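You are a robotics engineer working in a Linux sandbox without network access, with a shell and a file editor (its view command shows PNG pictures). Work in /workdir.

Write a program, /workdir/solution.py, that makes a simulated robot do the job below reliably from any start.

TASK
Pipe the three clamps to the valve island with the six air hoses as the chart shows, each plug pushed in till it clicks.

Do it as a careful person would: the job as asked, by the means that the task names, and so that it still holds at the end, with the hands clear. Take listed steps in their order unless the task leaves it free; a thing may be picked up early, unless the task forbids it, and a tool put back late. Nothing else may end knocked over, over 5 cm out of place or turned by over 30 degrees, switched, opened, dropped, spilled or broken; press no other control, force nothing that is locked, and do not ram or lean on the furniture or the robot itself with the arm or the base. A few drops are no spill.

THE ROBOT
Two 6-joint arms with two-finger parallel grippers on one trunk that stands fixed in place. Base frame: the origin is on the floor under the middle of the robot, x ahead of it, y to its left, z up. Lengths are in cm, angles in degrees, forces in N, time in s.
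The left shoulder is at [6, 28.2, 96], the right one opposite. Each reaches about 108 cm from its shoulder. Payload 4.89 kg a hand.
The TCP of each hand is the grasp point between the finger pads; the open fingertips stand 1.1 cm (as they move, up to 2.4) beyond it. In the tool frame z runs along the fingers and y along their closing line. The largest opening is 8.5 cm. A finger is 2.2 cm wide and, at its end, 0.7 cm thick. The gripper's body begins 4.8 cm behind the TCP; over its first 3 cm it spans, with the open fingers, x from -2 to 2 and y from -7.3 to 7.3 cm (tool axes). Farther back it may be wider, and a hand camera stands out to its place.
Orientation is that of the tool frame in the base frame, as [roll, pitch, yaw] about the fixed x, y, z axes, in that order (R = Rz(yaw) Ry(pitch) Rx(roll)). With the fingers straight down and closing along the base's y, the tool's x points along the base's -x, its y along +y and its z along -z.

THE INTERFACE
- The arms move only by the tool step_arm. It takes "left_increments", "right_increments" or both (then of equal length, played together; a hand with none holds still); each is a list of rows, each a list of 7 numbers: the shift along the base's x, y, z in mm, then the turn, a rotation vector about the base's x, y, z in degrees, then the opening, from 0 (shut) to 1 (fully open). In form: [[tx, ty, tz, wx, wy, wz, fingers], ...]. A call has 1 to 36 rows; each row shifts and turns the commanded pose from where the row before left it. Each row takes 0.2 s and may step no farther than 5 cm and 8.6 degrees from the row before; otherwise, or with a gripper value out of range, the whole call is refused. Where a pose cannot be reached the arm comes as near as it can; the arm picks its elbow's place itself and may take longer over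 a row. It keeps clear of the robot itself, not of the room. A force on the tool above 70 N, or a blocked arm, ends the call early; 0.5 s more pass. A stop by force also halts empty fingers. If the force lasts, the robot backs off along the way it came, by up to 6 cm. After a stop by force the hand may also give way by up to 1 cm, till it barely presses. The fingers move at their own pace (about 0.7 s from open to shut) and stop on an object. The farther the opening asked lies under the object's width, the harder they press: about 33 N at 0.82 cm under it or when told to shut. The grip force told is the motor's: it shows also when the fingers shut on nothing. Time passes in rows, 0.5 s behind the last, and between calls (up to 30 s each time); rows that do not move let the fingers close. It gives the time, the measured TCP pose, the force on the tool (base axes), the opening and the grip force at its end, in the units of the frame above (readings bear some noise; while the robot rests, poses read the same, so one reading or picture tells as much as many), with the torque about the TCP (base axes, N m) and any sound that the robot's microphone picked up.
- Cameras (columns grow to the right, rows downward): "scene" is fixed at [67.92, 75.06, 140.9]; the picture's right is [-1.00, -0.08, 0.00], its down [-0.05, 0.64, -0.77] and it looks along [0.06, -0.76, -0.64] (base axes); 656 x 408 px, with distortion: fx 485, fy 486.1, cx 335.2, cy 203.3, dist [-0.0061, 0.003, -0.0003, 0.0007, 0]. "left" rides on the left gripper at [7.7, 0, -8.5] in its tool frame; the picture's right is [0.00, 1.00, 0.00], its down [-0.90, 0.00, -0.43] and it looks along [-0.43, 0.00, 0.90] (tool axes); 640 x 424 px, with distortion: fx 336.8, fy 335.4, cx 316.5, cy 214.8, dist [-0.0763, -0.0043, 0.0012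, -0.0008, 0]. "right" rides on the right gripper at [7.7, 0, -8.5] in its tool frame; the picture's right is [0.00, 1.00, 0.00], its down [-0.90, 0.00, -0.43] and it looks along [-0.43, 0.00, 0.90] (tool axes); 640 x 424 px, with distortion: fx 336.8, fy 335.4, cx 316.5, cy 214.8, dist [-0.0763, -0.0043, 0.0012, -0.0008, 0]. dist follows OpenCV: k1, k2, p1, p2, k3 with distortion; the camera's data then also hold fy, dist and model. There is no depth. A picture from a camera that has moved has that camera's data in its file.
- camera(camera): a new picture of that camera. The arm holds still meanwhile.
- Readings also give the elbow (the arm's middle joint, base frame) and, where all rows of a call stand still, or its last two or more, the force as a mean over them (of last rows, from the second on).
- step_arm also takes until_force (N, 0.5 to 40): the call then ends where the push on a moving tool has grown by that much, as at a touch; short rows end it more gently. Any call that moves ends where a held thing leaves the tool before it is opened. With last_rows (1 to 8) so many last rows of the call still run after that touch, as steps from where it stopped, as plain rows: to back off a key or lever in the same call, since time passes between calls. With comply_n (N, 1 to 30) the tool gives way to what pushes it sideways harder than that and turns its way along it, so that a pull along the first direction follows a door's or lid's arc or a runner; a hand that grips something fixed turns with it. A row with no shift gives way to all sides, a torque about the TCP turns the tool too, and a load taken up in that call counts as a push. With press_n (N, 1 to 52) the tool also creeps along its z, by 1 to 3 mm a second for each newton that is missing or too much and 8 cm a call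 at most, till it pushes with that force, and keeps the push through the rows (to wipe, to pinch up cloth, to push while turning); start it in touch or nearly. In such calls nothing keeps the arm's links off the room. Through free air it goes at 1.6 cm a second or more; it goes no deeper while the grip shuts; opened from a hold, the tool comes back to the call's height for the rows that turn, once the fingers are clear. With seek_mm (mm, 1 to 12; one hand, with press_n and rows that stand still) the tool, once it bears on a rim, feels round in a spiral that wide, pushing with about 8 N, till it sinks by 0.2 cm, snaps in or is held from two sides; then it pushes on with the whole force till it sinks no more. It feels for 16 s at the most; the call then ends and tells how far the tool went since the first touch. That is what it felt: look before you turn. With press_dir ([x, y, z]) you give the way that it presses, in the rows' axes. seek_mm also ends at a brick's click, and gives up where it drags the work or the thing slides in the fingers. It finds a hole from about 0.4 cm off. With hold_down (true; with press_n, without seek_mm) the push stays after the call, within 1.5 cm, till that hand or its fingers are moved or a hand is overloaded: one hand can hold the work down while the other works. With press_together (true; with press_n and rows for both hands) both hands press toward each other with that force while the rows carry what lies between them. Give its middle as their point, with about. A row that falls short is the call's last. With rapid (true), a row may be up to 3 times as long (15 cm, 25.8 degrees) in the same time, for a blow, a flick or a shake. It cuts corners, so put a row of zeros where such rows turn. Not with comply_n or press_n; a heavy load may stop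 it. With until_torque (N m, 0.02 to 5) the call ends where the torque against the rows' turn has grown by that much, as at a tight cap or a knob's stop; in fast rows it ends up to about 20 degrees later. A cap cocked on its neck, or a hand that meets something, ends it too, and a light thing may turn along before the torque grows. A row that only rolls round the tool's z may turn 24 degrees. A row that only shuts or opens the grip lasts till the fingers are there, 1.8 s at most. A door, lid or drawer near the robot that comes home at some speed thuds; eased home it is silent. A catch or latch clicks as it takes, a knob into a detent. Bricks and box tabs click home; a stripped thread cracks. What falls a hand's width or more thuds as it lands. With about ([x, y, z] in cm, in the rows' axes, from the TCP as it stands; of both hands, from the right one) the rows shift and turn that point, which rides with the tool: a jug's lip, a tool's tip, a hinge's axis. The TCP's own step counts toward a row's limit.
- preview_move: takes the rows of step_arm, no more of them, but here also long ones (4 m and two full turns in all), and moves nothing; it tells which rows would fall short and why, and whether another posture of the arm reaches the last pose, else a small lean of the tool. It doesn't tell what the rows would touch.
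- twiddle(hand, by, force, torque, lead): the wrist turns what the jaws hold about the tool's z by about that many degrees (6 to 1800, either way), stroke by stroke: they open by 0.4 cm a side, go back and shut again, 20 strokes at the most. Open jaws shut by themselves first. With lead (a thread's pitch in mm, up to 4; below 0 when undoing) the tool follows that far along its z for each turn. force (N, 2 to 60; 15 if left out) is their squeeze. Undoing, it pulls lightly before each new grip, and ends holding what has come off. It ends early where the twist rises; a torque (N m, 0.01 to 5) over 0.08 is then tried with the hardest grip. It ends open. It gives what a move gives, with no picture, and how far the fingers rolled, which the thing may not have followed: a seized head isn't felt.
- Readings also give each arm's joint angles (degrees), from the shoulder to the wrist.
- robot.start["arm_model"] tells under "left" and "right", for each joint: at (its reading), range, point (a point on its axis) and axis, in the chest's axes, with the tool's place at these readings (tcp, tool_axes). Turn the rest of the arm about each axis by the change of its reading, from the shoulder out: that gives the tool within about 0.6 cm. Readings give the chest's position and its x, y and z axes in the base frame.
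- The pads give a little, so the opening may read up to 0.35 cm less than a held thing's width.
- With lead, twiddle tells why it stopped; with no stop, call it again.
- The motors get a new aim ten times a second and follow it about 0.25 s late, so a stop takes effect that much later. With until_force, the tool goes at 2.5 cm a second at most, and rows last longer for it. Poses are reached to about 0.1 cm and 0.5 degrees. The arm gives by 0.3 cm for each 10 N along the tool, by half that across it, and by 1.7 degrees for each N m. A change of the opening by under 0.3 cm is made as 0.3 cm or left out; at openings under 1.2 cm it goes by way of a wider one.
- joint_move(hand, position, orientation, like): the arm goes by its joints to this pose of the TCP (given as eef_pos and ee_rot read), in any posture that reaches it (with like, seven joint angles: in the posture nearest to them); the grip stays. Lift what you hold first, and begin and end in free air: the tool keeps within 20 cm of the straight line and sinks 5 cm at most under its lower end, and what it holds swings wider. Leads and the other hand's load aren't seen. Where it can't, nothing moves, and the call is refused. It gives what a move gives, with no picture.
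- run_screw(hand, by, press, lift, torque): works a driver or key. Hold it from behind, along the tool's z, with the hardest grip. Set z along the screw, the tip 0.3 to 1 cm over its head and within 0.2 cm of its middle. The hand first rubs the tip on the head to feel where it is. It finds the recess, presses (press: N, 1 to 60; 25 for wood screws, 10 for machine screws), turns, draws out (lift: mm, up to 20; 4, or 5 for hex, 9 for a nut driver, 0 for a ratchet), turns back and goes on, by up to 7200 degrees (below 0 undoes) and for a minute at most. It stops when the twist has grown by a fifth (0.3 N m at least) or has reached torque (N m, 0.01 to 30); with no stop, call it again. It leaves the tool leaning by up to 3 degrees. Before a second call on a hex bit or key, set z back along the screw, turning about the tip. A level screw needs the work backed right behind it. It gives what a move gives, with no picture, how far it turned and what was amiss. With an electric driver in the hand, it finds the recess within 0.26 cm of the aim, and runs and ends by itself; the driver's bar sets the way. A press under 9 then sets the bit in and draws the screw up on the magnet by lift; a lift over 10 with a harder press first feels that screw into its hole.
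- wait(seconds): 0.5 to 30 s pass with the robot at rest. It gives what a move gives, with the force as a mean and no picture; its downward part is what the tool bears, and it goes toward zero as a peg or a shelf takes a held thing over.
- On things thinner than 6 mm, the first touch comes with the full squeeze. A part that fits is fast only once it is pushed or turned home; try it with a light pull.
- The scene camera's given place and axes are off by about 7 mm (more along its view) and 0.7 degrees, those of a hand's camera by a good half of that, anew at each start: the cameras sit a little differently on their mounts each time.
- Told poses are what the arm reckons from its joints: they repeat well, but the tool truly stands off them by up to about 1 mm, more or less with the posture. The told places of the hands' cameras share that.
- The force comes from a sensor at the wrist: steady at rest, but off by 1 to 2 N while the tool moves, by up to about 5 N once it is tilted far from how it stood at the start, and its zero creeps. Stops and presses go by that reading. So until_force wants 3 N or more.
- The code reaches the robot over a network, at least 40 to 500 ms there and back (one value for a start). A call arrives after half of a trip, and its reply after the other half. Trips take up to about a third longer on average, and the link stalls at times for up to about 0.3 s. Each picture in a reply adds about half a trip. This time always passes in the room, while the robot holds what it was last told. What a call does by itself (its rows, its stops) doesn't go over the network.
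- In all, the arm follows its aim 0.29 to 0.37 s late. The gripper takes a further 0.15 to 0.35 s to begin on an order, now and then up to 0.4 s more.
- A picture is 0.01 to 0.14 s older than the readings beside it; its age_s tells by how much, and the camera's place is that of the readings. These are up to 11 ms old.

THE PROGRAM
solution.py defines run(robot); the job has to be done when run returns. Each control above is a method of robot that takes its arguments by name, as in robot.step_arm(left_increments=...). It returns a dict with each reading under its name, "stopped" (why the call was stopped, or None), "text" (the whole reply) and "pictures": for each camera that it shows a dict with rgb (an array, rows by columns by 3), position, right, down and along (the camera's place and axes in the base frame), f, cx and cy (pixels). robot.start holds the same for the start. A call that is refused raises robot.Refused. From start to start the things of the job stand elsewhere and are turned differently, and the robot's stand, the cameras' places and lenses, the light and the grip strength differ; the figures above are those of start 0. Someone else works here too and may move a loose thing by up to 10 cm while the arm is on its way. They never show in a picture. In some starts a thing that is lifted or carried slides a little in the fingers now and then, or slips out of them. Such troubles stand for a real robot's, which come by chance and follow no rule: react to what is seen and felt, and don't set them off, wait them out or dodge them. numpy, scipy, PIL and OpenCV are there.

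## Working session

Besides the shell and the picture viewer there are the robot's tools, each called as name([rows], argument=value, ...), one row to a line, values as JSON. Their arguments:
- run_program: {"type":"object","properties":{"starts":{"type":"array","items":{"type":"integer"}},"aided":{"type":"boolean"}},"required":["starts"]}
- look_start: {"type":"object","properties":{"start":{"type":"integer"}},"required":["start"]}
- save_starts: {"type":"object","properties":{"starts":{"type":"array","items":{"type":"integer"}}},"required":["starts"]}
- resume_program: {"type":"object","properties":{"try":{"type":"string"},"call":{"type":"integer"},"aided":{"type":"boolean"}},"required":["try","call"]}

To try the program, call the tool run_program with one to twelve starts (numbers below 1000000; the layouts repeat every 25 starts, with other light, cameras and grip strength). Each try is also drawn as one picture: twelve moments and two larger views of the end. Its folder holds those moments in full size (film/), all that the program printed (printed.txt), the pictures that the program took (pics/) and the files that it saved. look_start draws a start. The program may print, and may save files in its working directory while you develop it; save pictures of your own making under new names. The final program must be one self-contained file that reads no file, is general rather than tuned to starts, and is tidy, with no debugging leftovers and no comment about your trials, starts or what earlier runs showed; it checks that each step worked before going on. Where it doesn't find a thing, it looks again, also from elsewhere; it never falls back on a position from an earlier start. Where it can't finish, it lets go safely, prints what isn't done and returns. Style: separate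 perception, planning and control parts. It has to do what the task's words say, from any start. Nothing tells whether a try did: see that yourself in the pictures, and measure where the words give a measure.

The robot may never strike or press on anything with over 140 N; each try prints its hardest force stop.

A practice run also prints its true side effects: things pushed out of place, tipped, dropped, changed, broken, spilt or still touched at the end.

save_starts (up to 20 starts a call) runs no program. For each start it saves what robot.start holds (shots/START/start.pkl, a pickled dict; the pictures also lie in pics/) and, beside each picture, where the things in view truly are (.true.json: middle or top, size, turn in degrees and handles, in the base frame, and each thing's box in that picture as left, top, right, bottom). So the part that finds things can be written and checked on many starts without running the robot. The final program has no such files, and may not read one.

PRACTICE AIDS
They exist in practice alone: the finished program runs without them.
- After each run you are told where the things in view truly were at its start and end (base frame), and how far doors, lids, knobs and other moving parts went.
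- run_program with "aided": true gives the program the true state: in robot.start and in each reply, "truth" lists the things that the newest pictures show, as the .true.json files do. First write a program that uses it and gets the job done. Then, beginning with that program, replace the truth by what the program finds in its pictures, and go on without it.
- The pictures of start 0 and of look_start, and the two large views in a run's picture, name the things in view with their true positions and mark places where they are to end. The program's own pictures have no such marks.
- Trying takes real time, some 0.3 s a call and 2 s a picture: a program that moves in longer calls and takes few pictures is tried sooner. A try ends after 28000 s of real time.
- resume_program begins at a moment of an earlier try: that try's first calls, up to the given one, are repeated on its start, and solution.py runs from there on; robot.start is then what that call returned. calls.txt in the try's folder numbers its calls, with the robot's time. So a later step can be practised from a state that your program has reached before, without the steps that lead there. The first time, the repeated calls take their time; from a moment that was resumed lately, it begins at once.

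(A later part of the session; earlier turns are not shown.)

run_program(starts=[124,129,134,135,139,141,143,147,148,127,131,138])

```text
start 124: the program ran to its end; ended at 624 s after 246 calls; force stops 0; side effects: none; picture: runs/027_start124/film.png
truly, at the start (base frame, cm): blue air hose middle [59.0, 30.3, 74.3]; blue hose plug middle [69.5, 37.3, 74.7], turned -70.0 degrees; blue hose plug middle [71.3, 32.8, 74.8], turned -67.0 degrees; red air hose middle [67.5, 28.8, 74.4]; red hose plug middle [79.6, 25.2, 74.7], turned -117.0 degrees; red hose plug middle [77.4, 21.2, 74.7], turned -118.0 degrees; red air hose middle [65.2, 15.6, 74.3]; red hose plug middle [77.8, 16.8, 74.7], turned -96.0 degrees; red hose plug middle [77.3, 12.0, 74.7], turned -96.0 degrees; blue air hose middle [59.9, -0.9, 74.4]; blue hose plug middle [72.4, 0.1, 74.7], turned -95.0 degrees; blue hose plug middle [72.0, -3.8, 74.7], turned -95.0 degrees; red air hose middle [50.1, -3.6, 74.1]; red hose plug middle [62.5, -1.6, 74.7], turned -91.0 degrees; red hose plug middle [62.3, -6.3, 74.7], turned -92.0 degrees; blue air hose middle [65.2, -23.4, 74.3]
truly, at the end (base frame, cm): blue air hose middle [71.2, 22.9, 76.0]; blue hose plug middle [82.6, 32.6, 78.0], turned -90.0 degrees; blue hose plug middle [82.6, 13.0, 78.0], turned -90.0 degrees; red air hose middle [71.3, 19.5, 76.3]; red hose plug middle [82.6, 28.4, 78.0], turned -90.0 degrees; red hose plug middle [82.5, 9.0, 78.0], turned -90.0 degrees; red air hose middle [72.9, 4.5, 76.4]; red hose plug middle [82.6, 17.0, 78.0], turned -90.0 degrees; red hose plug middle [82.5, -10.6, 78.0], turned -91.0 degrees; blue air hose middle [72.6, 6.8, 76.3]; blue hose plug middle [82.6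, 21.0, 78.0], turned -89.0 degrees; blue hose plug middle [82.5, -6.4, 78.0], turned -90.0 degrees; red air hose middle [71.7, -9.3, 76.5]; red hose plug middle [82.5, 1.0, 78.0], turned -90.0 degrees; red hose plug middle [82.5, -21.6, 78.0], turned -90.0 degrees; blue air hose middle [71.7, -6.7, 76.2]
PRINT All six hoses are fitted as the chart shows. | real 1310 cpu 29 calls 246

start 129: the program ran to its end; ended at 668 s after 234 calls; force stops 0; side effects: none; picture: runs/027_start129/film.png
truly, at the start (base frame, cm): blue air hose middle [67.8, 35.2, 74.3]; blue hose plug middle [80.3, 36.7, 74.7], turned -94.0 degrees; blue hose plug middle [79.9, 31.9, 74.7], turned -94.0 degrees; red air hose middle [67.9, 20.8, 74.5]; red hose plug middle [80.1, 24.2, 74.7], turned -84.0 degrees; red hose plug middle [80.4, 19.0, 74.8], turned -90.0 degrees; red air hose middle [72.8, 18.1, 74.4]; red hose plug middle [84.3, 13.2, 74.7], turned -125.0 degrees; red hose plug middle [81.8, 9.1, 74.7], turned -122.0 degrees; blue air hose middle [62.4, -0.8, 74.5]; blue hose plug middle [73.3, 5.0, 74.7], turned -73.0 degrees; blue hose plug middle [74.9, 0.9, 74.8], turned -74.0 degrees; red air hose middle [65.9, -5.5, 74.4]; red hose plug middle [77.7, -10.7, 74.7], turned -121.0 degrees; red hose plug middle [74.0, -14.8, 74.8], turned -127.0 degrees; blue air hose middle [72.4, -13.7, 74.3]
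truly, at the end (base frame, cm): blue air hose middle [76.2, 21.7, 76.3]; blue hose plug middle [87.6, 32.6, 78.0], turned -90.0 degrees; blue hose plug middle [87.6, 13.0, 78.0], turned -90.0 degrees; red air hose middle [76.3, 19.6, 76.2]; red hose plug middle [87.6, 28.4, 78.0], turned -90.0 degrees; red hose plug middle [87.6, 9.0, 78.0], turned -90.0 degrees; red air hose middle [77.6, 3.6, 76.2]; red hose plug middle [87.5, 16.9, 78.0], turned -89.0 degrees; red hose plug middle [87.5, -10.6, 78.0], turned -91.0 degrees; blue air hose middle [80.0, 7.2, 77.5]; blue hose plug middle [87.6, 21.0, 78.0], turned 90.0 degrees; blue hose plug middle [87.5, -6.4, 78.0], turned 89.0 degrees; red air hose middle [76.7, -9.2, 76.3]; red hose plug middle [87.5, 1.0, 78.0], turned -90.0 degrees; red hose plug middle [87.5, -21.6, 78.0], turned -91.0 degrees; blue air hose middle [76.7, -7.1, 76.3]
PRINT All six hoses are fitted as the chart shows. | real 1393 cpu 30 calls 234

start 134: the program ran to its end; ended at 594 s after 230 calls; force stops 0; side effects: none; picture: runs/027_start134/film.png
truly, at the start (base frame, cm): blue air hose middle [59.6, 34.8, 74.3]; blue hose plug middle [72.0, 37.2, 74.7], turned -90.0 degrees; blue hose plug middle [72.0, 32.4, 74.7], turned -90.0 degrees; red air hose middle [60.6, 21.9, 74.3]; red hose plug middle [73.3, 23.1, 74.7], turned -93.0 degrees; red hose plug middle [72.5, 18.4, 74.7], turned -98.0 degrees; red air hose middle [64.5, 13.5, 74.3]; red hose plug middle [77.1, 11.8, 74.7], turned -110.0 degrees; red hose plug middle [75.2, 7.4, 74.7], turned -108.0 degrees; blue air hose middle [61.6, -1.7, 74.3]; blue hose plug middle [73.6, 2.2, 74.7], turned -83.0 degrees; blue hose plug middle [74.1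, -2.6, 74.7], turned -83.0 degrees; red air hose middle [63.2, -14.0, 74.3]; red hose plug middle [73.7, -7.1, 74.7], turned -68.0 degrees; red hose plug middle [75.5, -11.5, 74.7], turned -68.0 degrees; blue air hose middle [74.4, -28.1, 74.3]
truly, at the end (base frame, cm): blue air hose middle [71.2, 22.7, 76.2]; blue hose plug middle [82.5, 32.6, 78.0], turned -90.0 degrees; blue hose plug middle [82.5, 13.0, 78.0], turned -90.0 degrees; red air hose middle [71.2, 18.7, 76.1]; red hose plug middle [82.6, 28.4, 78.0], turned -90.0 degrees; red hose plug middle [82.5, 9.0, 78.0], turned -90.0 degrees; red air hose middle [72.8, 3.9, 76.3]; red hose plug middle [82.5, 17.0, 78.0], turned -90.0 degrees; red hose plug middle [82.6, -10.6, 78.0], turned -90.0 degrees; blue air hose middle [72.6, 6.6, 76.2]; blue hose plug middle [82.5, 21.0, 78.0], turned -90.0 degrees; blue hose plug middle [82.5, -6.4, 78.0], turned -90.0 degrees; red air hose middle [71.7, -10.3, 76.2]; red hose plug middle [82.5, 1.0, 78.0], turned -90.0 degrees; red hose plug middle [82.5, -21.6, 78.0], turned -91.0 degrees; blue air hose middle [72.9, -6.2, 77.1]
PRINT All six hoses are fitted as the chart shows. | real 1160 cpu 28 calls 230

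start 135: the program ran to its end; ended at 570 s after 216 calls; force stops 0; side effects: none; picture: runs/027_start135/film.png
truly, at the start (base frame, cm): blue air hose middle [54.4, 31.1, 74.3]; blue hose plug middle [65.4, 37.2, 74.7], turned -72.0 degrees; blue hose plug middle [66.9, 32.6, 74.7], turned -72.0 degrees; red air hose middle [54.3, 23.8, 74.6]; red hose plug middle [66.6, 25.3, 74.7], turned -91.0 degrees; red hose plug middle [66.5, 23.6, 74.7], turned -83.0 degrees; red air hose middle [53.1, 17.6, 74.5]; red hose plug middle [65.2, 18.0, 74.7], turned -101.0 degrees; red hose plug middle [65.4, 13.5, 74.7], turned -97.0 degrees; blue air hose middle [60.1, 12.2, 74.4]; blue hose plug middle [71.8, 14.5, 74.7], turned -93.0 degrees; blue hose plug middle [72.9, 9.0, 74.7], turned -95.0 degrees; red air hose middle [58.7, 0.5, 74.3]; red hose plug middle [71.1, 2.9, 74.7], turned -90.0 degrees; red hose plug middle [71.1, -1.9, 74.7], turned -90.0 degrees; blue air hose middle [51.0, -13.2, 74.3]
truly, at the end (base frame, cm): blue air hose middle [66.1, 27.8, 76.3]; blue hose plug middle [77.6, 37.6, 78.0], turned -90.0 degrees; blue hose plug middle [77.5, 18.0, 78.0], turned -90.0 degrees; red air hose middle [66.2, 23.8, 76.0]; red hose plug middle [77.6, 33.4, 78.0], turned -90.0 degrees; red hose plug middle [77.5, 14.0, 78.0], turned -91.0 degrees; red air hose middle [67.9, 9.0, 76.2]; red hose plug middle [77.6, 22.0, 78.0], turned -90.0 degrees; red hose plug middle [77.5, -5.6, 78.0], turned -90.0 degrees; blue air hose middle [67.5, 11.6, 76.4]; blue hose plug middle [77.5, 25.9, 78.0], turned -89.0 degrees; blue hose plug middle [77.5, -1.4, 78.0], turned -90.0 degrees; red air hose middle [66.7, -5.2, 75.9]; red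 hose plug middle [77.5, 6.0, 78.0], turned -89.0 degrees; red hose plug middle [77.5, -16.6, 78.0], turned -90.0 degrees; blue air hose middle [66.5, -1.1, 76.3]
PRINT All six hoses are fitted as the chart shows. | real 1252 cpu 29 calls 216

start 139: the program ran to its end; ended at 644 s after 249 calls; force stops 0; side effects: none; picture: runs/027_start139/film.png
truly, at the start (base frame, cm): blue air hose middle [67.5, 33.0, 74.3]; blue hose plug middle [79.3, 37.5, 74.7], turned -80.0 degrees; blue hose plug middle [80.1, 32.7, 74.7], turned -80.0 degrees; red air hose middle [64.4, 24.3, 74.5]; red hose plug middle [76.8, 26.1, 74.7], turned -91.0 degrees; red hose plug middle [76.6, 22.9, 74.7], turned -88.0 degrees; red air hose middle [66.7, 19.5, 74.6]; red hose plug middle [76.2, 12.7, 74.9], turned 65.0 degrees; red hose plug middle [75.1, 10.5, 74.7], turned 36.0 degrees; blue air hose middle [58.9, -1.2, 74.3]; blue hose plug middle [69.8, 4.6, 74.7], turned -78.0 degrees; blue hose plug middle [71.7, 0.0, 74.7], turned -74.0 degrees; red air hose middle [56.7, -5.4, 74.5]; red hose plug middle [68.9, -8.3, 74.7], turned -110.0 degrees; red hose plug middle [67.4, -11.5, 74.7], turned -110.0 degrees; blue air hose middle [63.8, -14.6, 74.3]
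truly, at the end (base frame, cm): blue air hose middle [71.8, 20.6, 76.1]; blue hose plug middle [82.6, 32.6, 78.0], turned -90.0 degrees; blue hose plug middle [82.5, 13.0, 78.0], turned -89.0 degrees; red air hose middle [72.4, 16.3, 76.1]; red hose plug middle [82.5, 28.3, 78.0], turned -89.0 degrees; red hose plug middle [82.6, 9.0, 78.0], turned -90.0 degrees; red air hose middle [73.0, 3.7, 76.2]; red hose plug middle [82.5, -10.5, 78.0], turned 88.0 degrees; red hose plug middle [82.5, 17.0, 78.0], turned 91.0 degrees; blue air hose middle [72.5, 7.2, 76.5]; blue hose plug middle [82.6, 21.0, 78.0], turned -90.0 degrees; blue hose plug middle [82.5, -6.4, 78.0], turned -90.0 degrees; red air hose middle [71.6, -10.0, 76.2]; red hose plug middle [82.5, 1.0, 78.0], turned -90.0 degrees; red hose plug middle [82.5, -21.6, 78.0], turned -91.0 degrees; blue air hose middle [71.6, -6.5, 76.3]
PRINT Looking again: a red plug has slipped out of the fingers | PRINT All six hoses are fitted as the chart shows. | real 1335 cpu 30 calls 249

start 141: the program ran to its end; ended at 813 s after 278 calls; force stops 0; side effects: none; picture: runs/027_start141/film.png
truly, at the start (base frame, cm): blue air hose middle [62.8, 27.1, 74.3]; blue hose plug middle [75.0, 24.0, 74.7], turned -115.0 degrees; blue hose plug middle [73.0, 19.6, 74.7], turned -115.0 degrees; red air hose middle [71.7, 4.1, 74.3]; red hose plug middle [79.9, 13.2, 74.7], turned -58.0 degrees; red hose plug middle [83.4, 9.4, 74.7], turned -53.0 degrees; red air hose middle [71.0, -5.0, 74.7]; red hose plug middle [82.7, -1.0, 74.7], turned 113.0 degrees; red hose plug middle [82.5, -6.3, 74.8], turned 77.0 degrees; blue air hose middle [69.6, -10.3, 74.3]; blue hose plug middle [82.1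, -8.5, 74.7], turned -93.0 degrees; blue hose plug middle [81.8, -13.3, 74.7], turned -93.0 degrees; red air hose middle [70.7, -30.8, 74.6]; red hose plug middle [77.8, -20.6, 74.8], turned -48.0 degrees; red hose plug middle [81.5, -24.0, 74.8], turned -49.0 degrees; blue air hose middle [73.9, -29.0, 74.3]
truly, at the end (base frame, cm): blue air hose middle [76.2, 12.5, 76.3]; blue hose plug middle [87.6, 22.6, 78.0], turned -90.0 degrees; blue hose plug middle [87.6, 3.0, 78.0], turned -90.0 degrees; red air hose middle [76.2, 8.8, 75.9]; red hose plug middle [87.5, 18.4, 78.0], turned -90.0 degrees; red hose plug middle [87.5, -1.0, 78.0], turned -90.0 degrees; red air hose middle [77.7, -6.9, 76.0]; red hose plug middle [87.5, -20.6, 78.0], turned 89.0 degrees; red hose plug middle [87.5, 7.0, 78.0], turned 91.0 degrees; blue air hose middle [77.5, -2.9, 76.4]; blue hose plug middle [87.6, 11.0, 78.0], turned -90.0 degrees; blue hose plug middle [87.5, -16.4, 78.0], turned -90.0 degrees; red air hose middle [76.5, -19.7, 76.2]; red hose plug middle [87.5, -9.0, 78.0], turned -90.0 degrees; red hose plug middle [87.3, -31.6, 78.0], turned -91.0 degrees; blue air hose middle [76.8, -17.0, 76.5]
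PRINT Looking again: something lies under the fingers | PRINT Looking again: a blue plug has slipped out of the fingers | PRINT Looking again: a blue plug did not go in | PRINT All six hoses are fitted as the chart shows. | real 1498 cpu 38 calls 278

start 143: the program ran to its end; ended at 650 s after 232 calls; force stops 0; side effects: none; picture: runs/027_start143/film.png
truly, at the start (base frame, cm): blue air hose middle [64.4, 38.7, 74.3]; blue hose plug middle [76.0, 33.9, 74.7], turned -124.0 degrees; blue hose plug middle [73.4, 29.9, 74.7], turned -124.0 degrees; red air hose middle [67.2, 20.1, 74.3]; red hose plug middle [79.6, 21.6, 74.7], turned -94.0 degrees; red hose plug middle [79.3, 16.9, 74.7], turned -94.0 degrees; red air hose middle [60.0, 7.2, 74.5]; red hose plug middle [71.6, 11.6, 74.7], turned -78.0 degrees; red hose plug middle [72.0, 9.4, 74.7], turned -69.0 degrees; blue air hose middle [59.4, 0.2, 74.5]; blue hose plug middle [71.4, 1.9, 74.7], turned -94.0 degrees; blue hose plug middle [72.1, -2.3, 74.7], turned -93.0 degrees; red air hose middle [65.3, -15.5, 74.3]; red hose plug middle [77.2, -11.7, 74.7], turned -84.0 degrees; red hose plug middle [77.8, -16.5, 74.7], turned -84.0 degrees; blue air hose middle [70.8, -27.6, 74.3]
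truly, at the end (base frame, cm): blue air hose middle [71.2, 22.6, 76.2]; blue hose plug middle [82.6, 32.6, 78.0], turned -90.0 degrees; blue hose plug middle [82.6, 13.0, 78.0], turned -90.0 degrees; red air hose middle [71.2, 18.8, 75.9]; red hose plug middle [82.6, 28.4, 78.0], turned -90.0 degrees; red hose plug middle [82.6, 9.0, 78.0], turned -90.0 degrees; red air hose middle [72.6, 3.4, 76.5]; red hose plug middle [82.6, 17.0, 78.0], turned -90.0 degrees; red hose plug middle [82.5, -10.6, 78.0], turned -91.0 degrees; blue air hose middle [72.6, 7.3, 76.1]; blue hose plug middle [82.5, 21.0, 78.0], turned -90.0 degrees; blue hose plug middle [82.5, -6.4, 78.0], turned -91.0 degrees; red air hose middle [71.9, -9.3, 76.2]; red hose plug middle [82.5, 1.0, 78.0], turned -90.0 degrees; red hose plug middle [82.5, -21.6, 78.0], turned -91.0 degrees; blue air hose middle [71.6, -6.7, 76.1]
PRINT All six hoses are fitted as the chart shows. | real 1280 cpu 29 calls 232

start 147: the program ran to its end; ended at 561 s after 217 calls; force stops 0; side effects: none; picture: runs/027_start147/film.png
truly, at the start (base frame, cm): blue air hose middle [66.4, 37.0, 74.3]; blue hose plug middle [78.6, 33.9, 74.7], turned -115.0 degrees; blue hose plug middle [76.5, 29.5, 74.7], turned -115.0 degrees; red air hose middle [66.1, 18.4, 74.3]; red hose plug middle [78.7, 17.5, 74.7], turned -105.0 degrees; red hose plug middle [77.4, 12.9, 74.7], turned -105.0 degrees; red air hose middle [65.4, -0.9, 74.9]; red hose plug middle [75.3, 6.7, 74.7], turned -63.0 degrees; red hose plug middle [77.4, 2.4, 74.7], turned -63.0 degrees; blue air hose middle [58.3, -0.2, 74.3]; blue hose plug middle [70.6, -2.6, 74.7], turned -112.0 degrees; blue hose plug middle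 [68.8, -7.1, 74.7], turned -112.0 degrees; red air hose middle [65.6, -14.8, 74.3]; red hose plug middle [78.2, -15.3, 74.7], turned -104.0 degrees; red hose plug middle [77.1, -20.0, 74.7], turned -104.0 degrees; blue air hose middle [54.9, -27.0, 74.3]
truly, at the end (base frame, cm): blue air hose middle [71.2, 17.9, 76.2]; blue hose plug middle [82.6, 27.6, 78.0], turned -90.0 degrees; blue hose plug middle [82.5, 8.0, 78.0], turned -90.0 degrees; red air hose middle [71.4, 14.7, 76.1]; red hose plug middle [82.6, 23.4, 78.0], turned -90.0 degrees; red hose plug middle [82.5, 4.0, 78.0], turned -91.0 degrees; red air hose middle [72.6, -0.8, 76.6]; red hose plug middle [82.6, 12.0, 78.0], turned -90.0 degrees; red hose plug middle [82.5, -15.6, 78.0], turned -91.0 degrees; blue air hose middle [72.7, 2.0, 76.2]; blue hose plug middle [82.6, 16.0, 78.0], turned -90.0 degrees; blue hose plug middle [82.5, -11.4, 78.0], turned -90.0 degrees; red air hose middle [71.6, -15.2, 76.1]; red hose plug middle [82.5, -4.0, 78.0], turned -90.0 degrees; red hose plug middle [82.5, -26.6, 78.0], turned -90.0 degrees; blue air hose middle [71.5, -11.0, 76.4]
PRINT All six hoses are fitted as the chart shows. | real 1198 cpu 27 calls 217

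start 148: the program ran to its end; ended at 669 s after 234 calls; force stops 0; side effects: none; picture: runs/027_start148/film.png
truly, at the start (base frame, cm): blue air hose middle [65.0, 37.3, 74.3]; blue hose plug middle [77.2, 40.4, 74.7], turned -86.0 degrees; blue hose plug middle [77.5, 35.6, 74.7], turned -87.0 degrees; red air hose middle [63.6, 19.3, 74.3]; red hose plug middle [71.5, 27.9, 74.7], turned -57.0 degrees; red hose plug middle [73.7, 27.4, 74.7], turned -43.0 degrees; red air hose middle [66.0, 15.7, 74.6]; red hose plug middle [78.5, 14.5, 74.7], turned -101.0 degrees; red hose plug middle [77.8, 12.6, 74.7], turned -96.0 degrees; blue air hose middle [65.0, -2.0, 74.3]; blue hose plug middle [74.9, 5.7, 74.7], turned -63.0 degrees; blue hose plug middle [77.2, 1.5, 74.7], turned -64.0 degrees; red air hose middle [66.6, -15.3, 74.3]; red hose plug middle [74.7, -5.9, 74.7], turned -54.0 degrees; red hose plug middle [78.3, -10.2, 74.7], turned -59.0 degrees; blue air hose middle [60.3, -17.6, 74.7]
truly, at the end (base frame, cm): blue air hose middle [71.4, 26.2, 76.4]; blue hose plug middle [82.6, 37.6, 78.0], turned -90.0 degrees; blue hose plug middle [82.5, 18.0, 78.0], turned -90.0 degrees; red air hose middle [71.2, 24.1, 76.1]; red hose plug middle [82.5, 33.4, 78.0], turned -90.0 degrees; red hose plug middle [82.5, 14.0, 78.0], turned -90.0 degrees; red air hose middle [72.8, 8.7, 76.2]; red hose plug middle [82.6, 22.0, 78.0], turned -90.0 degrees; red hose plug middle [82.5, -5.6, 78.0], turned -91.0 degrees; blue air hose middle [72.6, 11.5, 76.2]; blue hose plug middle [82.6, 26.0, 78.0], turned -89.0 degrees; blue hose plug middle [82.5, -1.4, 78.0], turned -90.0 degrees; red air hose middle [71.7, -5.8, 76.1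]; red hose plug middle [82.5, 6.0, 78.0], turned -89.0 degrees; red hose plug middle [82.5, -16.6, 78.0], turned -90.0 degrees; blue air hose middle [75.6, -1.2, 78.0]
PRINT Looking again: a red plug did not go in | PRINT All six hoses are fitted as the chart shows. | real 1303 cpu 28 calls 234

start 127: the program ran to its end; ended at 581 s after 223 calls; force stops 0; side effects: none; picture: runs/027_start127/film.png
truly, at the start (base frame, cm): blue air hose middle [66.1, 26.0, 74.3]; blue hose plug middle [78.6, 27.2, 74.7], turned -95.0 degrees; blue hose plug middle [78.2, 22.5, 74.7], turned -95.0 degrees; red air hose middle [62.3, 11.6, 74.3]; red hose plug middle [74.9, 11.7, 74.7], turned -101.0 degrees; red hose plug middle [74.0, 7.0, 74.7], turned -101.0 degrees; red air hose middle [71.2, -4.8, 74.3]; red hose plug middle [81.2, 2.9, 74.7], turned -63.0 degrees; red hose plug middle [83.2, -1.4, 74.7], turned -63.0 degrees; blue air hose middle [63.7, -10.2, 74.5]; blue hose plug middle [75.9, -8.0, 74.8], turned -93.0 degrees; blue hose plug middle [76.2, -13.2, 74.7], turned -93.0 degrees; red air hose middle [69.1, -23.4, 74.3]; red hose plug middle [80.7, -18.7, 74.7], turned -79.0 degrees; red hose plug middle [81.6, -23.4, 74.7], turned -79.0 degrees; blue air hose middle [65.8, -38.8, 74.3]
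truly, at the end (base frame, cm): blue air hose middle [76.2, 12.7, 76.2]; blue hose plug middle [87.6, 22.6, 78.0], turned -90.0 degrees; blue hose plug middle [87.5, 3.0, 78.0], turned -90.0 degrees; red air hose middle [76.2, 8.7, 76.1]; red hose plug middle [87.6, 18.4, 78.0], turned -90.0 degrees; red hose plug middle [87.5, -1.0, 78.0], turned -90.0 degrees; red air hose middle [77.8, -6.1, 76.2]; red hose plug middle [87.6, 7.0, 78.0], turned -90.0 degrees; red hose plug middle [87.5, -20.6, 78.0], turned -90.0 degrees; blue air hose middle [77.6, -3.5, 76.2]; blue hose plug middle [87.6, 11.0, 78.0], turned -90.0 degrees; blue hose plug middle [87.5, -16.4, 78.0], turned -90.0 degrees; red air hose middle [76.6, -20.4, 76.0]; red hose plug middle [87.5, -9.0, 78.0], turned -90.0 degrees; red hose plug middle [87.5, -31.6, 78.0], turned -90.0 degrees; blue air hose middle [76.5, -16.1, 76.3]
PRINT Looking again: a blue plug has slipped out of the fingers | PRINT All six hoses are fitted as the chart shows. | real 1214 cpu 28 calls 223

start 131: the program ran to its end; ended at 630 s after 207 calls; force stops 0; side effects: none; picture: runs/027_start131/film.png
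truly, at the start (base frame, cm): blue air hose middle [66.5, 18.9, 74.7]; blue hose plug middle [76.9, 25.6, 74.7], turned 126.0 degrees; blue hose plug middle [78.2, 20.7, 74.8], turned 93.0 degrees; red air hose middle [64.9, 19.8, 74.3]; red hose plug middle [77.3, 14.9, 74.7], turned -119.0 degrees; red hose plug middle [73.2, 11.4, 74.7], turned -118.0 degrees; red air hose middle [63.1, -0.3, 74.3]; red hose plug middle [75.6, 0.7, 74.7], turned -96.0 degrees; red hose plug middle [75.1, -4.1, 74.7], turned -96.0 degrees; blue air hose middle [56.8, -16.1, 74.3]; blue hose plug middle [68.7, -12.0, 74.7], turned -82.0 degrees; blue hose plug middle [69.4, -16.7, 74.7], turned -82.0 degrees; red air hose middle [63.4, -26.5, 74.3]; red hose plug middle [75.9, -25.5, 74.7], turned -97.0 degrees; red hose plug middle [75.4, -30.3, 74.7], turned -97.0 degrees; blue air hose middle [55.3, -40.3, 74.3]
truly, at the end (base frame, cm): blue air hose middle [71.2, 7.8, 76.5]; blue hose plug middle [82.5, -2.0, 78.0], turned 90.0 degrees; blue hose plug middle [82.6, 17.6, 78.0], turned 90.0 degrees; red air hose middle [71.2, 3.7, 76.1]; red hose plug middle [82.6, 13.4, 78.0], turned -90.0 degrees; red hose plug middle [82.5, -6.0, 78.0], turned -90.0 degrees; red air hose middle [72.8, -11.2, 76.3]; red hose plug middle [82.6, 2.0, 78.0], turned -90.0 degrees; red hose plug middle [82.5, -25.6, 78.0], turned -91.0 degrees; blue air hose middle [72.6, -8.5, 76.2]; blue hose plug middle [82.5, 6.0, 78.0], turned -89.0 degrees; blue hose plug middle [82.5, -21.4, 78.0], turned -90.0 degrees; red air hose middle [71.7, -25.6, 76.1]; red hose plug middle [82.5, -14.0, 78.0], turned -90.0 degrees; red hose plug middle [82.5, -36.6, 78.0], turned -90.0 degrees; blue air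 hose middle [71.5, -21.1, 76.3]
PRINT All six hoses are fitted as the chart shows. | real 1132 cpu 26 calls 207

start 138: the program ran to its end; ended at 698 s after 262 calls; force stops 0; side effects: none; picture: runs/027_start138/film.png
truly, at the start (base frame, cm): blue air hose middle [63.7, 15.7, 74.5]; blue hose plug middle [71.9, 25.8, 74.8], turned -50.0 degrees; blue hose plug middle [75.6, 20.1, 74.8], turned -59.0 degrees; red air hose middle [65.9, 13.1, 74.6]; red hose plug middle [78.8, 12.6, 74.7], turned -103.0 degrees; red hose plug middle [76.8, 7.1, 74.7], turned -107.0 degrees; red air hose middle [63.4, 3.1, 74.3]; red hose plug middle [75.8, 1.0, 74.7], turned -111.0 degrees; red hose plug middle [74.1, -3.5, 74.7], turned -111.0 degrees; blue air hose middle [61.0, -9.7, 75.5]; blue hose plug middle [72.8, -7.9, 74.8], turned -96.0 degrees; blue hose plug middle [72.3, -12.8, 74.7], turned -96.0 degrees; red air hose middle [50.2, -14.9, 74.1]; red hose plug middle [62.3, -11.2, 74.8], turned -84.0 degrees; red hose plug middle [62.6, -16.2, 74.7], turned -85.0 degrees; blue air hose middle [65.7, -25.8, 74.3]
truly, at the end (base frame, cm): blue air hose middle [71.2, 12.8, 76.2]; blue hose plug middle [82.6, 22.6, 78.0], turned -90.0 degrees; blue hose plug middle [82.5, 3.0, 78.0], turned -90.0 degrees; red air hose middle [71.2, 8.7, 76.1]; red hose plug middle [82.6, 18.4, 78.0], turned -90.0 degrees; red hose plug middle [82.5, -1.0, 78.0], turned -90.0 degrees; red air hose middle [72.6, -6.5, 76.9]; red hose plug middle [82.5, 7.0, 78.0], turned -90.0 degrees; red hose plug middle [82.5, -20.6, 78.0], turned -91.0 degrees; blue air hose middle [72.8, -3.5, 76.8]; blue hose plug middle [82.5, 11.0, 78.0], turned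 -89.0 degrees; blue hose plug middle [82.5, -16.4, 78.0], turned -91.0 degrees; red air hose middle [71.9, -18.8, 76.7]; red hose plug middle [82.5, -9.0, 78.0], turned -90.0 degrees; red hose plug middle [82.5, -31.6, 78.0], turned -90.0 degrees; blue air hose middle [71.5, -16.8, 77.3]
PRINT All six hoses are fitted as the chart shows. | real 1381 cpu 31 calls 262
```

```bash
cd /workdir; python3 dev/brief.py -a '027_start141' | cut -c1-300; ls runs/027_start141; tail -5 runs/027_start141/printed.txt | cut -c1-600
```

```text
===== 027_start141  chart ok bench 73.99 real 1498 cpu 38 calls 278
#23 9 r(-6.2,3.4,h23) 9 c0.00 r15 o2.7 z2.75 held p-0 s0.96 -0.11,-0.01,-0.01 room0.57 SNAP 
#38 7 r(-4.8,-1.2,h25) 3 c0.09 l15 o2.7 z2.75 held p-0 s0.96 -0.04,0.00,-0.01 room0.49 SNAP 
#53 10 r(-5.4,13.7,h37) 5 c1.16 r15 o2.7 z2.75 !! something lies under the fingers 
#61 10 r(-5.4,13.7,h37) 5 c2.71 haul0.46 HAUL@(-11,10)by(-7,-0) l0 o1.3 z2.45 
#73 10 r(-12.1,13.4,h35) 5 c0.49 r15 o2.5 z2.70 SLIDE-3.4/1.0 BACK3.3 held p-1 s0.83 0.70,0.46,0.05 REGRIP1.3 held p-1 s0.96 0.14,0.02,0.00 room0.90 SNAP 
#95 11 r(-12.5,17.1,h57) 1 c0.00 l15 o2.7 z2.75 held p-0 s0.92 0.02,0.01,-0.00 room0.59 SNAP 
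#110 2 b(-7.2,-8.7,h-3) 8 c0.00 r15 o2.7 z2.75 held p0 s0.96 -0.05,-0.01,-0.01 room0.61 SNAP 
#125 0 b(-4.5,-3.1,h18) 2 c0.00 l15 o2.7 z2.75 held p0 s0.96 0.03,-0.01,-0.00 room0.58 SNAP 
#140 1 b(-3.7,-29.7,h-38) 6 c0.00 r15 o2.7 z2.75 GUARD !! a blue plug has slipped out of the fingers 
#151 8 r(-10.9,-16.3,h50) 7 c0.00 r15 o2.7 z2.75 held p-0 s0.96 -0.02,0.02,-0.01 room0.59 SNAP 
#166 6 r(-4.7,-18.8,h-28) 11 c0.28 r25 o2.7 z2.79 held p0 s0.88 -0.03,0.02,-0.01 room1.13 seek[0.95,0.09,-0.03] NOSNAP SNAP 
#183 1 b(-2.9,-30.6,h-38) 6 nogrip nogrip nogrip haul1.13 HAUL@(-20,-19)by(-8,4) r0 o1.3 z2.45 
#195 1 b(-9.3,-23.3,h-33) 6 c0.79 r0 o2.5 z2.50 SLIDE4.9/0.0 held p-0 s0.88 -0.04,0.05,-0.01 ok0.8 held p2 s0.92 -0.26,0.02,0.04 room0.62 seek[0.46,-0.16,-0.32] held p15 s1.00 0.26,-0.02,-0.09 room1.04 BADHOLD t-17 PUTDOWN(-9,-0)h0 !! a blue plug did not go in 
#217 1 b(-6.8,-0.2,h31) 6 c0.00 r15 o2.7 z2.75 held p-2 s0.96 0.20,0.00,-0.04 room0.78 SNAP 
#232 5 b(-11.4,-33.5,h-80) 10 c0.00 r15 o2.7 z2.75 held p0 s0.96 -0.02,0.01,-0.01 room0.57 SNAP 
#247 4 b(-15.9,24.3,h-25) 4 c0.00 l15 o2.7 z2.75 held p1 s0.96 0.11,-0.02,0.02 room0.73 SNAP 
#262 3 b(-11.3,28.3,h59) 0 c0.00 l15 o2.7 z2.75 held p-0 s0.92 0.02,-0.02,-0.01 room0.70 SNAP 
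#277 seats g-0.10 g-0.09 g-0.09 g-0.12 g-0.11 g-0.08 g0.04 g-0.09 g-0.12 g-0.10 g-0.12 g-0.11 !! DONE 
calls.txt
film
film.png
log.pkl
log.txt
pics
printed.txt
snap.pkl
solution.py
PRINT Looking again: something lies under the fingers | PRINT Looking again: a blue plug has slipped out of the fingers | PRINT Looking again: a blue plug did not go in | PRINT All six hoses are fitted as the chart shows. | real 1498 cpu 38 calls 278
```

```bash
cd /workdir; sed -n '166,184p' runs/027_start141/calls.txt | cut -c1-220; grep -n "" runs/027_start141/log.txt | wc -l; head -c 1500 runs/027_start141/log.txt; cat dev/hook.py
```

```text
166 461.0 s camera
167 466.0 s step_arm
168 466.3 s camera
169 469.5 s step_arm
170 472.0 s step_arm
171 473.8 s step_arm
172 483.1 s step_arm
173 483.4 s camera
174 485.2 s step_arm
175 488.3 s step_arm
176 493.5 s step_arm
177 499.0 s step_arm
178 506.0 s step_arm
179 508.0 s step_arm
180 513.1 s step_arm
181 515.7 s step_arm
182 516.0 s camera
183 516.5 s camera
184 520.3 s step_arm
454
  #1 t2(3) lr n6     
  #2 cam left
  #3 cam right
  #4 t5(2) lr n4     
  #5 cam left
  #6 cam right
  #7 t8(2) lr n4     
  #8 cam left
  #9 cam right
  #10 t11(3) lr n6     
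  #11 cam left
  #12 cam right
  #13 t14(2) lr n6     
  #14 cam left
  #15 cam right
ports [88.55 22.51 77.98] [ 88.65 -31.64  77.97] {'left': array([-0.22,  0.21, -0.24, -0.04, -0.18,  0.42]), 'right': array([ 0.14,  0.16, -0.13,  0.21,  0.08,  0.06])}
  #16 t19(5) lr n9     
  #17 cam right
chart ok
  #18 t24(4) lr n9     
  #19 cam left
  #20 cam right
bench 73.99
  #21 t28(3) lr n3     
  #22 cam left
  #23 cam right
SURVEY 0b(-7,-4,h-2,0.95) 1b(-4,-30,h-39,0.94) 2b(-7,-9,h-3,0.90) 3b(-14,29,h-25,0.84) 4b(-16,24,h-25,0.81) 5b(-7,-34,h-37,0.87) 6r(-7,-20,h42,0.97) 7r(-6,-2,h-14,0.95) 8r(-11,-16,h42,0.93) 9r(-6,3,h23,0.94) 10r(-5,14,h38,0.94) 11r(-9,18,h32,0.87) || 0-2 v11 m20 1-5 v10 m20 3-4 v11 m21 6-8 v12 m24 7-9 v12 m12 10-11 v12 m12
JOB 9 r(-6.2,3.4,h23) 9 [ 88.64 -20.64  77.97]
  #24 t36(6) lr n8     
  #25 cam right
  inspect r(82.45 -1.16 74.74 h23 p-0.0 s0.92)
NOTE c0.00
  take [81.64 -1.51 76.74]
NOTE r15 o2.7 z2.75
  #26 t40(4) r n8  [81.17 -1.9  79.05] [-179.9   14.9 -156.5] F[0.5, 0.3, 0.8] o2.68/0   
  #27 t43(2) r n8 {'until_force': 4} [81.57 -1.48 76.8 ] [-179.9   14.8 -157. ] F[0.1, 0.3, 0.5] o2.68/0   
  #28 t44(3) r n1  [81.57 -1.49 76.78] [-179.9   14.8 -157. ] F[0.1, 0.2, 0.4] o1.48/36   
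  #29 t58(36) r n14 {'until_force': 6.0} [ 82.7  -20.67  80.05] [ 179.7   15.  -179.8] F[0.

# ================= development hook (never part of the final file) =================
import pickle as _pickle, time as _time, traceback as _tb, builtins as _bi
_LOG = []; _TXT = []
np.set_printoptions(suppress=True, precision=2, linewidth=220)
def _say(*a):
    _TXT.append(' '.join(str(x) for x in a))
    if _LIVE: _bi.print(_TXT[-1])
_LIVE = False
def print(*a):
    _say('PRINT', *a)
def _P(p):
    return None if p is None else '%s(%.2f %.2f %.2f h%.0f p%.1f s%.2f)' % (p.colour[0], *p.centre, p.heading, np.degrees(np.arcsin(p.axis[2])), p.score)
class _Robot:
    def __init__(s, robot):
        s._r = robot; s.start = robot.start; s.Refused = robot.Refused
    def __getattr__(s, name):
        def call(**k):
            t = _time.time(); r = getattr(s._r, name)(**k)
            slim = dict(r); slim['pictures'] = {c: {a: b for a, b in p.items() if a != 'rgb'} for c, p in (r.get('pictures') or {}).items()}
            _LOG.append((name, k, slim)); n = len(_LOG)
            if name == 'camera': _say('  #%d cam %s' % (n, k['camera']))
            else:
                hs = [h for h in HANDS if h + '_increments' in k]; opt = {a: b for a, b in k.items() if 'incr' not in a and a != 'press_dir'}
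                h = hs[0] if len(hs) == 1 else None
                info = '' if h is None else '%s %s F%s o%.2f/%.0f' % (np.array(r[h + '_eef_pos']), np.array(r[h + '_ee_rot']), r[h + '_force'], r[h + '_opening'], r[h + '_finger_force'])
                went = [l for l in r['text'].split('\n') if 'since the first touch' in l]
                _say('  #%d t%.0f(%.0f) %s n%d %s %s %s %s %s' % (n, r['time'], _time.time() - t, ''.join(x[0] for x in hs), len(k[hs[0] + '_increments']) if hs else 0, opt or '', info, r.get('heard') or '', (r['stopped'] or '')[:110].replace('the force on the tool changed by as much as was asked; the commanded pose now lies', 'force'), went[0][-24:] if went else ''))
            return r
        return call
def _wrap(owner, name, before=None, after=None):
    f = owner[name] if isinstance(owner, dict) else getattr(owner, name)
    def g(*a, **k):
        if before: before(*a, **k)
        r = f(*a, **k)
        if after: after(r, *a, **k)
        return r
    if isinstance(owner, dict): owner[name] = g
    else: setattr(owner, name, g)
_G = globals()
exec(_EXTRA)
_run = run
def run(robot):
    t = _time.time(); c = _time.process_time()
    try: _run(_Robot(robot))
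    except Exception: _say('CRASH', _tb.format_exc())
    finally:
        _say('real %.0f cpu %.0f calls %d' % (_time.time() - t, _time.process_time() - c, len(_LOG)))
        if not _LIVE:
            st = dict(robot.start); st['pictures'] = {}
            _pickle.dump((st, _LOG), open('log.pkl', 'wb')); open('log.txt', 'w').write('\n'.join(_TXT) + '\n')
            _bi.print(' | '.join(l[:70] for l in _TXT if l.startswith(('PRINT', 'CRASH', 'real')))[-400:])
```

```bash
cd /workdir; awk '/#166 /,/#184 /' runs/027_start141/log.txt | cut -c1-260; tail -22 runs/027_start141/log.txt | cut -c1-260; grep -n "SEATED_GAP\|LATCH_TRAVEL" src/*.py; sed -n '/^def seated_plug/,/^def /p;/^def find_seat_gap/,/^def /p' src/40_plugs.py
```

```text
  #166 cam right
SURVEY 1b(-3,-31,h-38,0.89) 3b(-14,29,h-24,0.84) 4b(-16,24,h-24,0.88) 5b(-7,-34,h-36,0.90) 6r(-5,-19,h-28,0.90) || 1-5 v12 m35 3-4 v12 m35 6-8 v12 m99
JOB 6 r(-4.7,-18.8,h-28) 11 [ 88.65 -31.64  77.97]
  #167 t466(4) lr n8     
  #168 cam right
  inspect r(83.98 -23.34 74.74 h-28 p-0.0 s0.97)
NOTE c0.28
  take [ 82.29 -22.78  76.78]
NOTE r25 o2.7 z2.79
  #169 t470(4) r n9  [ 81.42 -22.38  78.94] [179.7  24.9 151.9] F[-0.9, -0.2, 0.4] o2.68/0   
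  #170 t472(6) r n8 {'until_force': 4} [ 82.28 -22.81  76.82] [179.6  25.  151.9] F[-1.1, -0.1, -0.2] o2.68/0   
  #171 t474(4) r n1  [ 82.27 -22.79  76.84] [179.9  25.4 152. ] F[0.5, 0.7, 0.1] o1.48/35   
  #172 t483(24) r n10 {'until_force': 6.0} [ 81.94 -31.59  80.07] [-179.7   25.3  179.7] F[0.2, 0.5, -0.6] o1.48/36   
  #173 cam right
NOTE held p0 s0.88 -0.03,0.02,-0.01
  ring [-0.    0.01 -0.02]
NOTE room1.13
  #174 t485(4) r n3  [ 83.54 -31.67  80.05] [179.8  25.  180. ] F[0.1, 0.1, -0.7] o1.48/35   
  #175 t488(6) r n18 {'until_force': 12.0} [ 84.   -31.62  80.07] [179.8  24.6 179.9] F[-0.3, 0.7, -0.3] o1.48/36  stopped in row 11 (right hand): the force on the tool changed by as much as was asked; the commanded pose now  
  #176 t494(12) r n3 {'press_n': 12.0, 'seek_mm': 4} [ 84.93 -31.55  79.99] [ 179.9   23.3 -179.5] F[-1.0, 1.1, -0.1] o1.48/36  stopped in row 3 (right hand): it sank and bears again, or is held from two sides; the commanded pose is now t uch: [0.95, 0.09, -0.
  #177 t499(9) r n23 {'until_force': 30.0} [ 85.38 -31.62  79.91] [ 180.    22.8 -179.7] F[-6.2, -1.4, -1.9] o1.48/36   
  #178 t506(12) r n30 {'until_force': 30.0} [ 86.09 -31.62  79.93] [-179.9   23.6 -179.7] F[9.5, -2.3, -3.4] o1.48/36 snap  
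  #179 t508(2) r n1  [ 86.08 -31.61  79.94] [-179.9   23.6 -179.7] F[0.1, 0.2, 0.1] o2.56/0   
  #180 t513(4) r n21 {'until_force': 4.5} [ 85.7  -31.58  90.01] [-179.9   23.5 -179.7] F[0.0, 0.6, -0.5] o2.56/0   
  #181 t516(3) lr n8     
  #182 cam left
  #183 cam right
SURVEY 1b(-3,-31,h-38,0.90) 3b(-14,29,h-25,0.85) 4b(-16,24,h-24,0.89) 5b(-7,-34,h-36,0.89) || 1-5 v9 m33 3-4 v12 m33
JOB 1 b(-2.9,-30.6,h-38) 6 [88.59 -5.06 77.97]
  #184 t520(3) lr n8     
  #272 t797(10) l n25 {'until_force': 30.0} [86.25 22.57 79.95] [180.   14.8 179.9] F[-5.7, 0.8, 0.1] o1.48/36 snap  
  #273 t799(2) l n1  [86.25 22.57 79.96] [180.   14.8 179.9] F[0.0, -0.9, 0.1] o2.56/0   
  #274 t805(4) l n21 {'until_force': 4.5} [86.35 22.54 90.06] [180.   14.8 179.9] F[0.5, -0.4, 0.0] o2.56/0   
  #275 t808(3) lr n9     
  #276 cam left
  #277 cam right
JOB seats
NOTE g-0.10
NOTE g-0.09
NOTE g-0.09
NOTE g-0.12
NOTE g-0.11
NOTE g-0.08
NOTE g0.04
NOTE g-0.09
NOTE g-0.12
NOTE g-0.10
NOTE g-0.12
NOTE g-0.11
PRINT All six hoses are fitted as the chart shows.
  #278 t813(4) lr n11     
real 1498 cpu 38 calls 278
src/10_head.py:30:LATCH_TRAVEL = 0.6  # the last part of a plug's way into its port, which needs the firm push
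src/10_head.py:31:SEATED_GAP = 0.08  # the most that a latched plug seems to stand out
src/60_scene.py:211:                elif gap > SEATED_GAP + 0.25 or not plug.clicked:
src/70_planning.py:344:    usable = -6 < tilt_of(held) < 42 and 0.15 - LATCH_TRAVEL < nose_room(held) < 1.8
src/80_control.py:411:            if arms.feel(hand, home.moved(-LATCH_TRAVEL * port.axis), force=self.RIM_FORCE, step=0.08):
src/80_control.py:449:        plug.clicked = self.click_in(hand, pose.moved(gap * port.axis), port) or gap < SEATED_GAP
def seated_plug(port, gap=0.0):
    return Plug(port.colour, port.position - port.axis * (BODY_LENGTH / 2 + gap), port.axis)


def facing_axes(view, centre, axis):
def find_seat_gap(views, port):
    """How far the plug in a port stands out from its seat; None if there is no plug."""
    gaps = np.arange(-0.1, NIPPLE_LENGTH + 0.3, 0.05)
    centres = seated_plug(port).centre - gaps[:, None] * port.axis
    axes = np.broadcast_to(port.axis, centres.shape)
    scores = np.mean([plug_likeness(view, port.colour, centres, axes) for view in views], axis=0)
    if scores.max() < 0.45:
        return None
    fitted = fit_plug(views, seated_plug(port, gaps[scores.argmax()]), (0.3, 0.1, 0.02, 1.0, 1.0))
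    return (seated_plug(port).centre - fitted.centre) @ port.axis


def find_bench_height(views, row, allowed):
```

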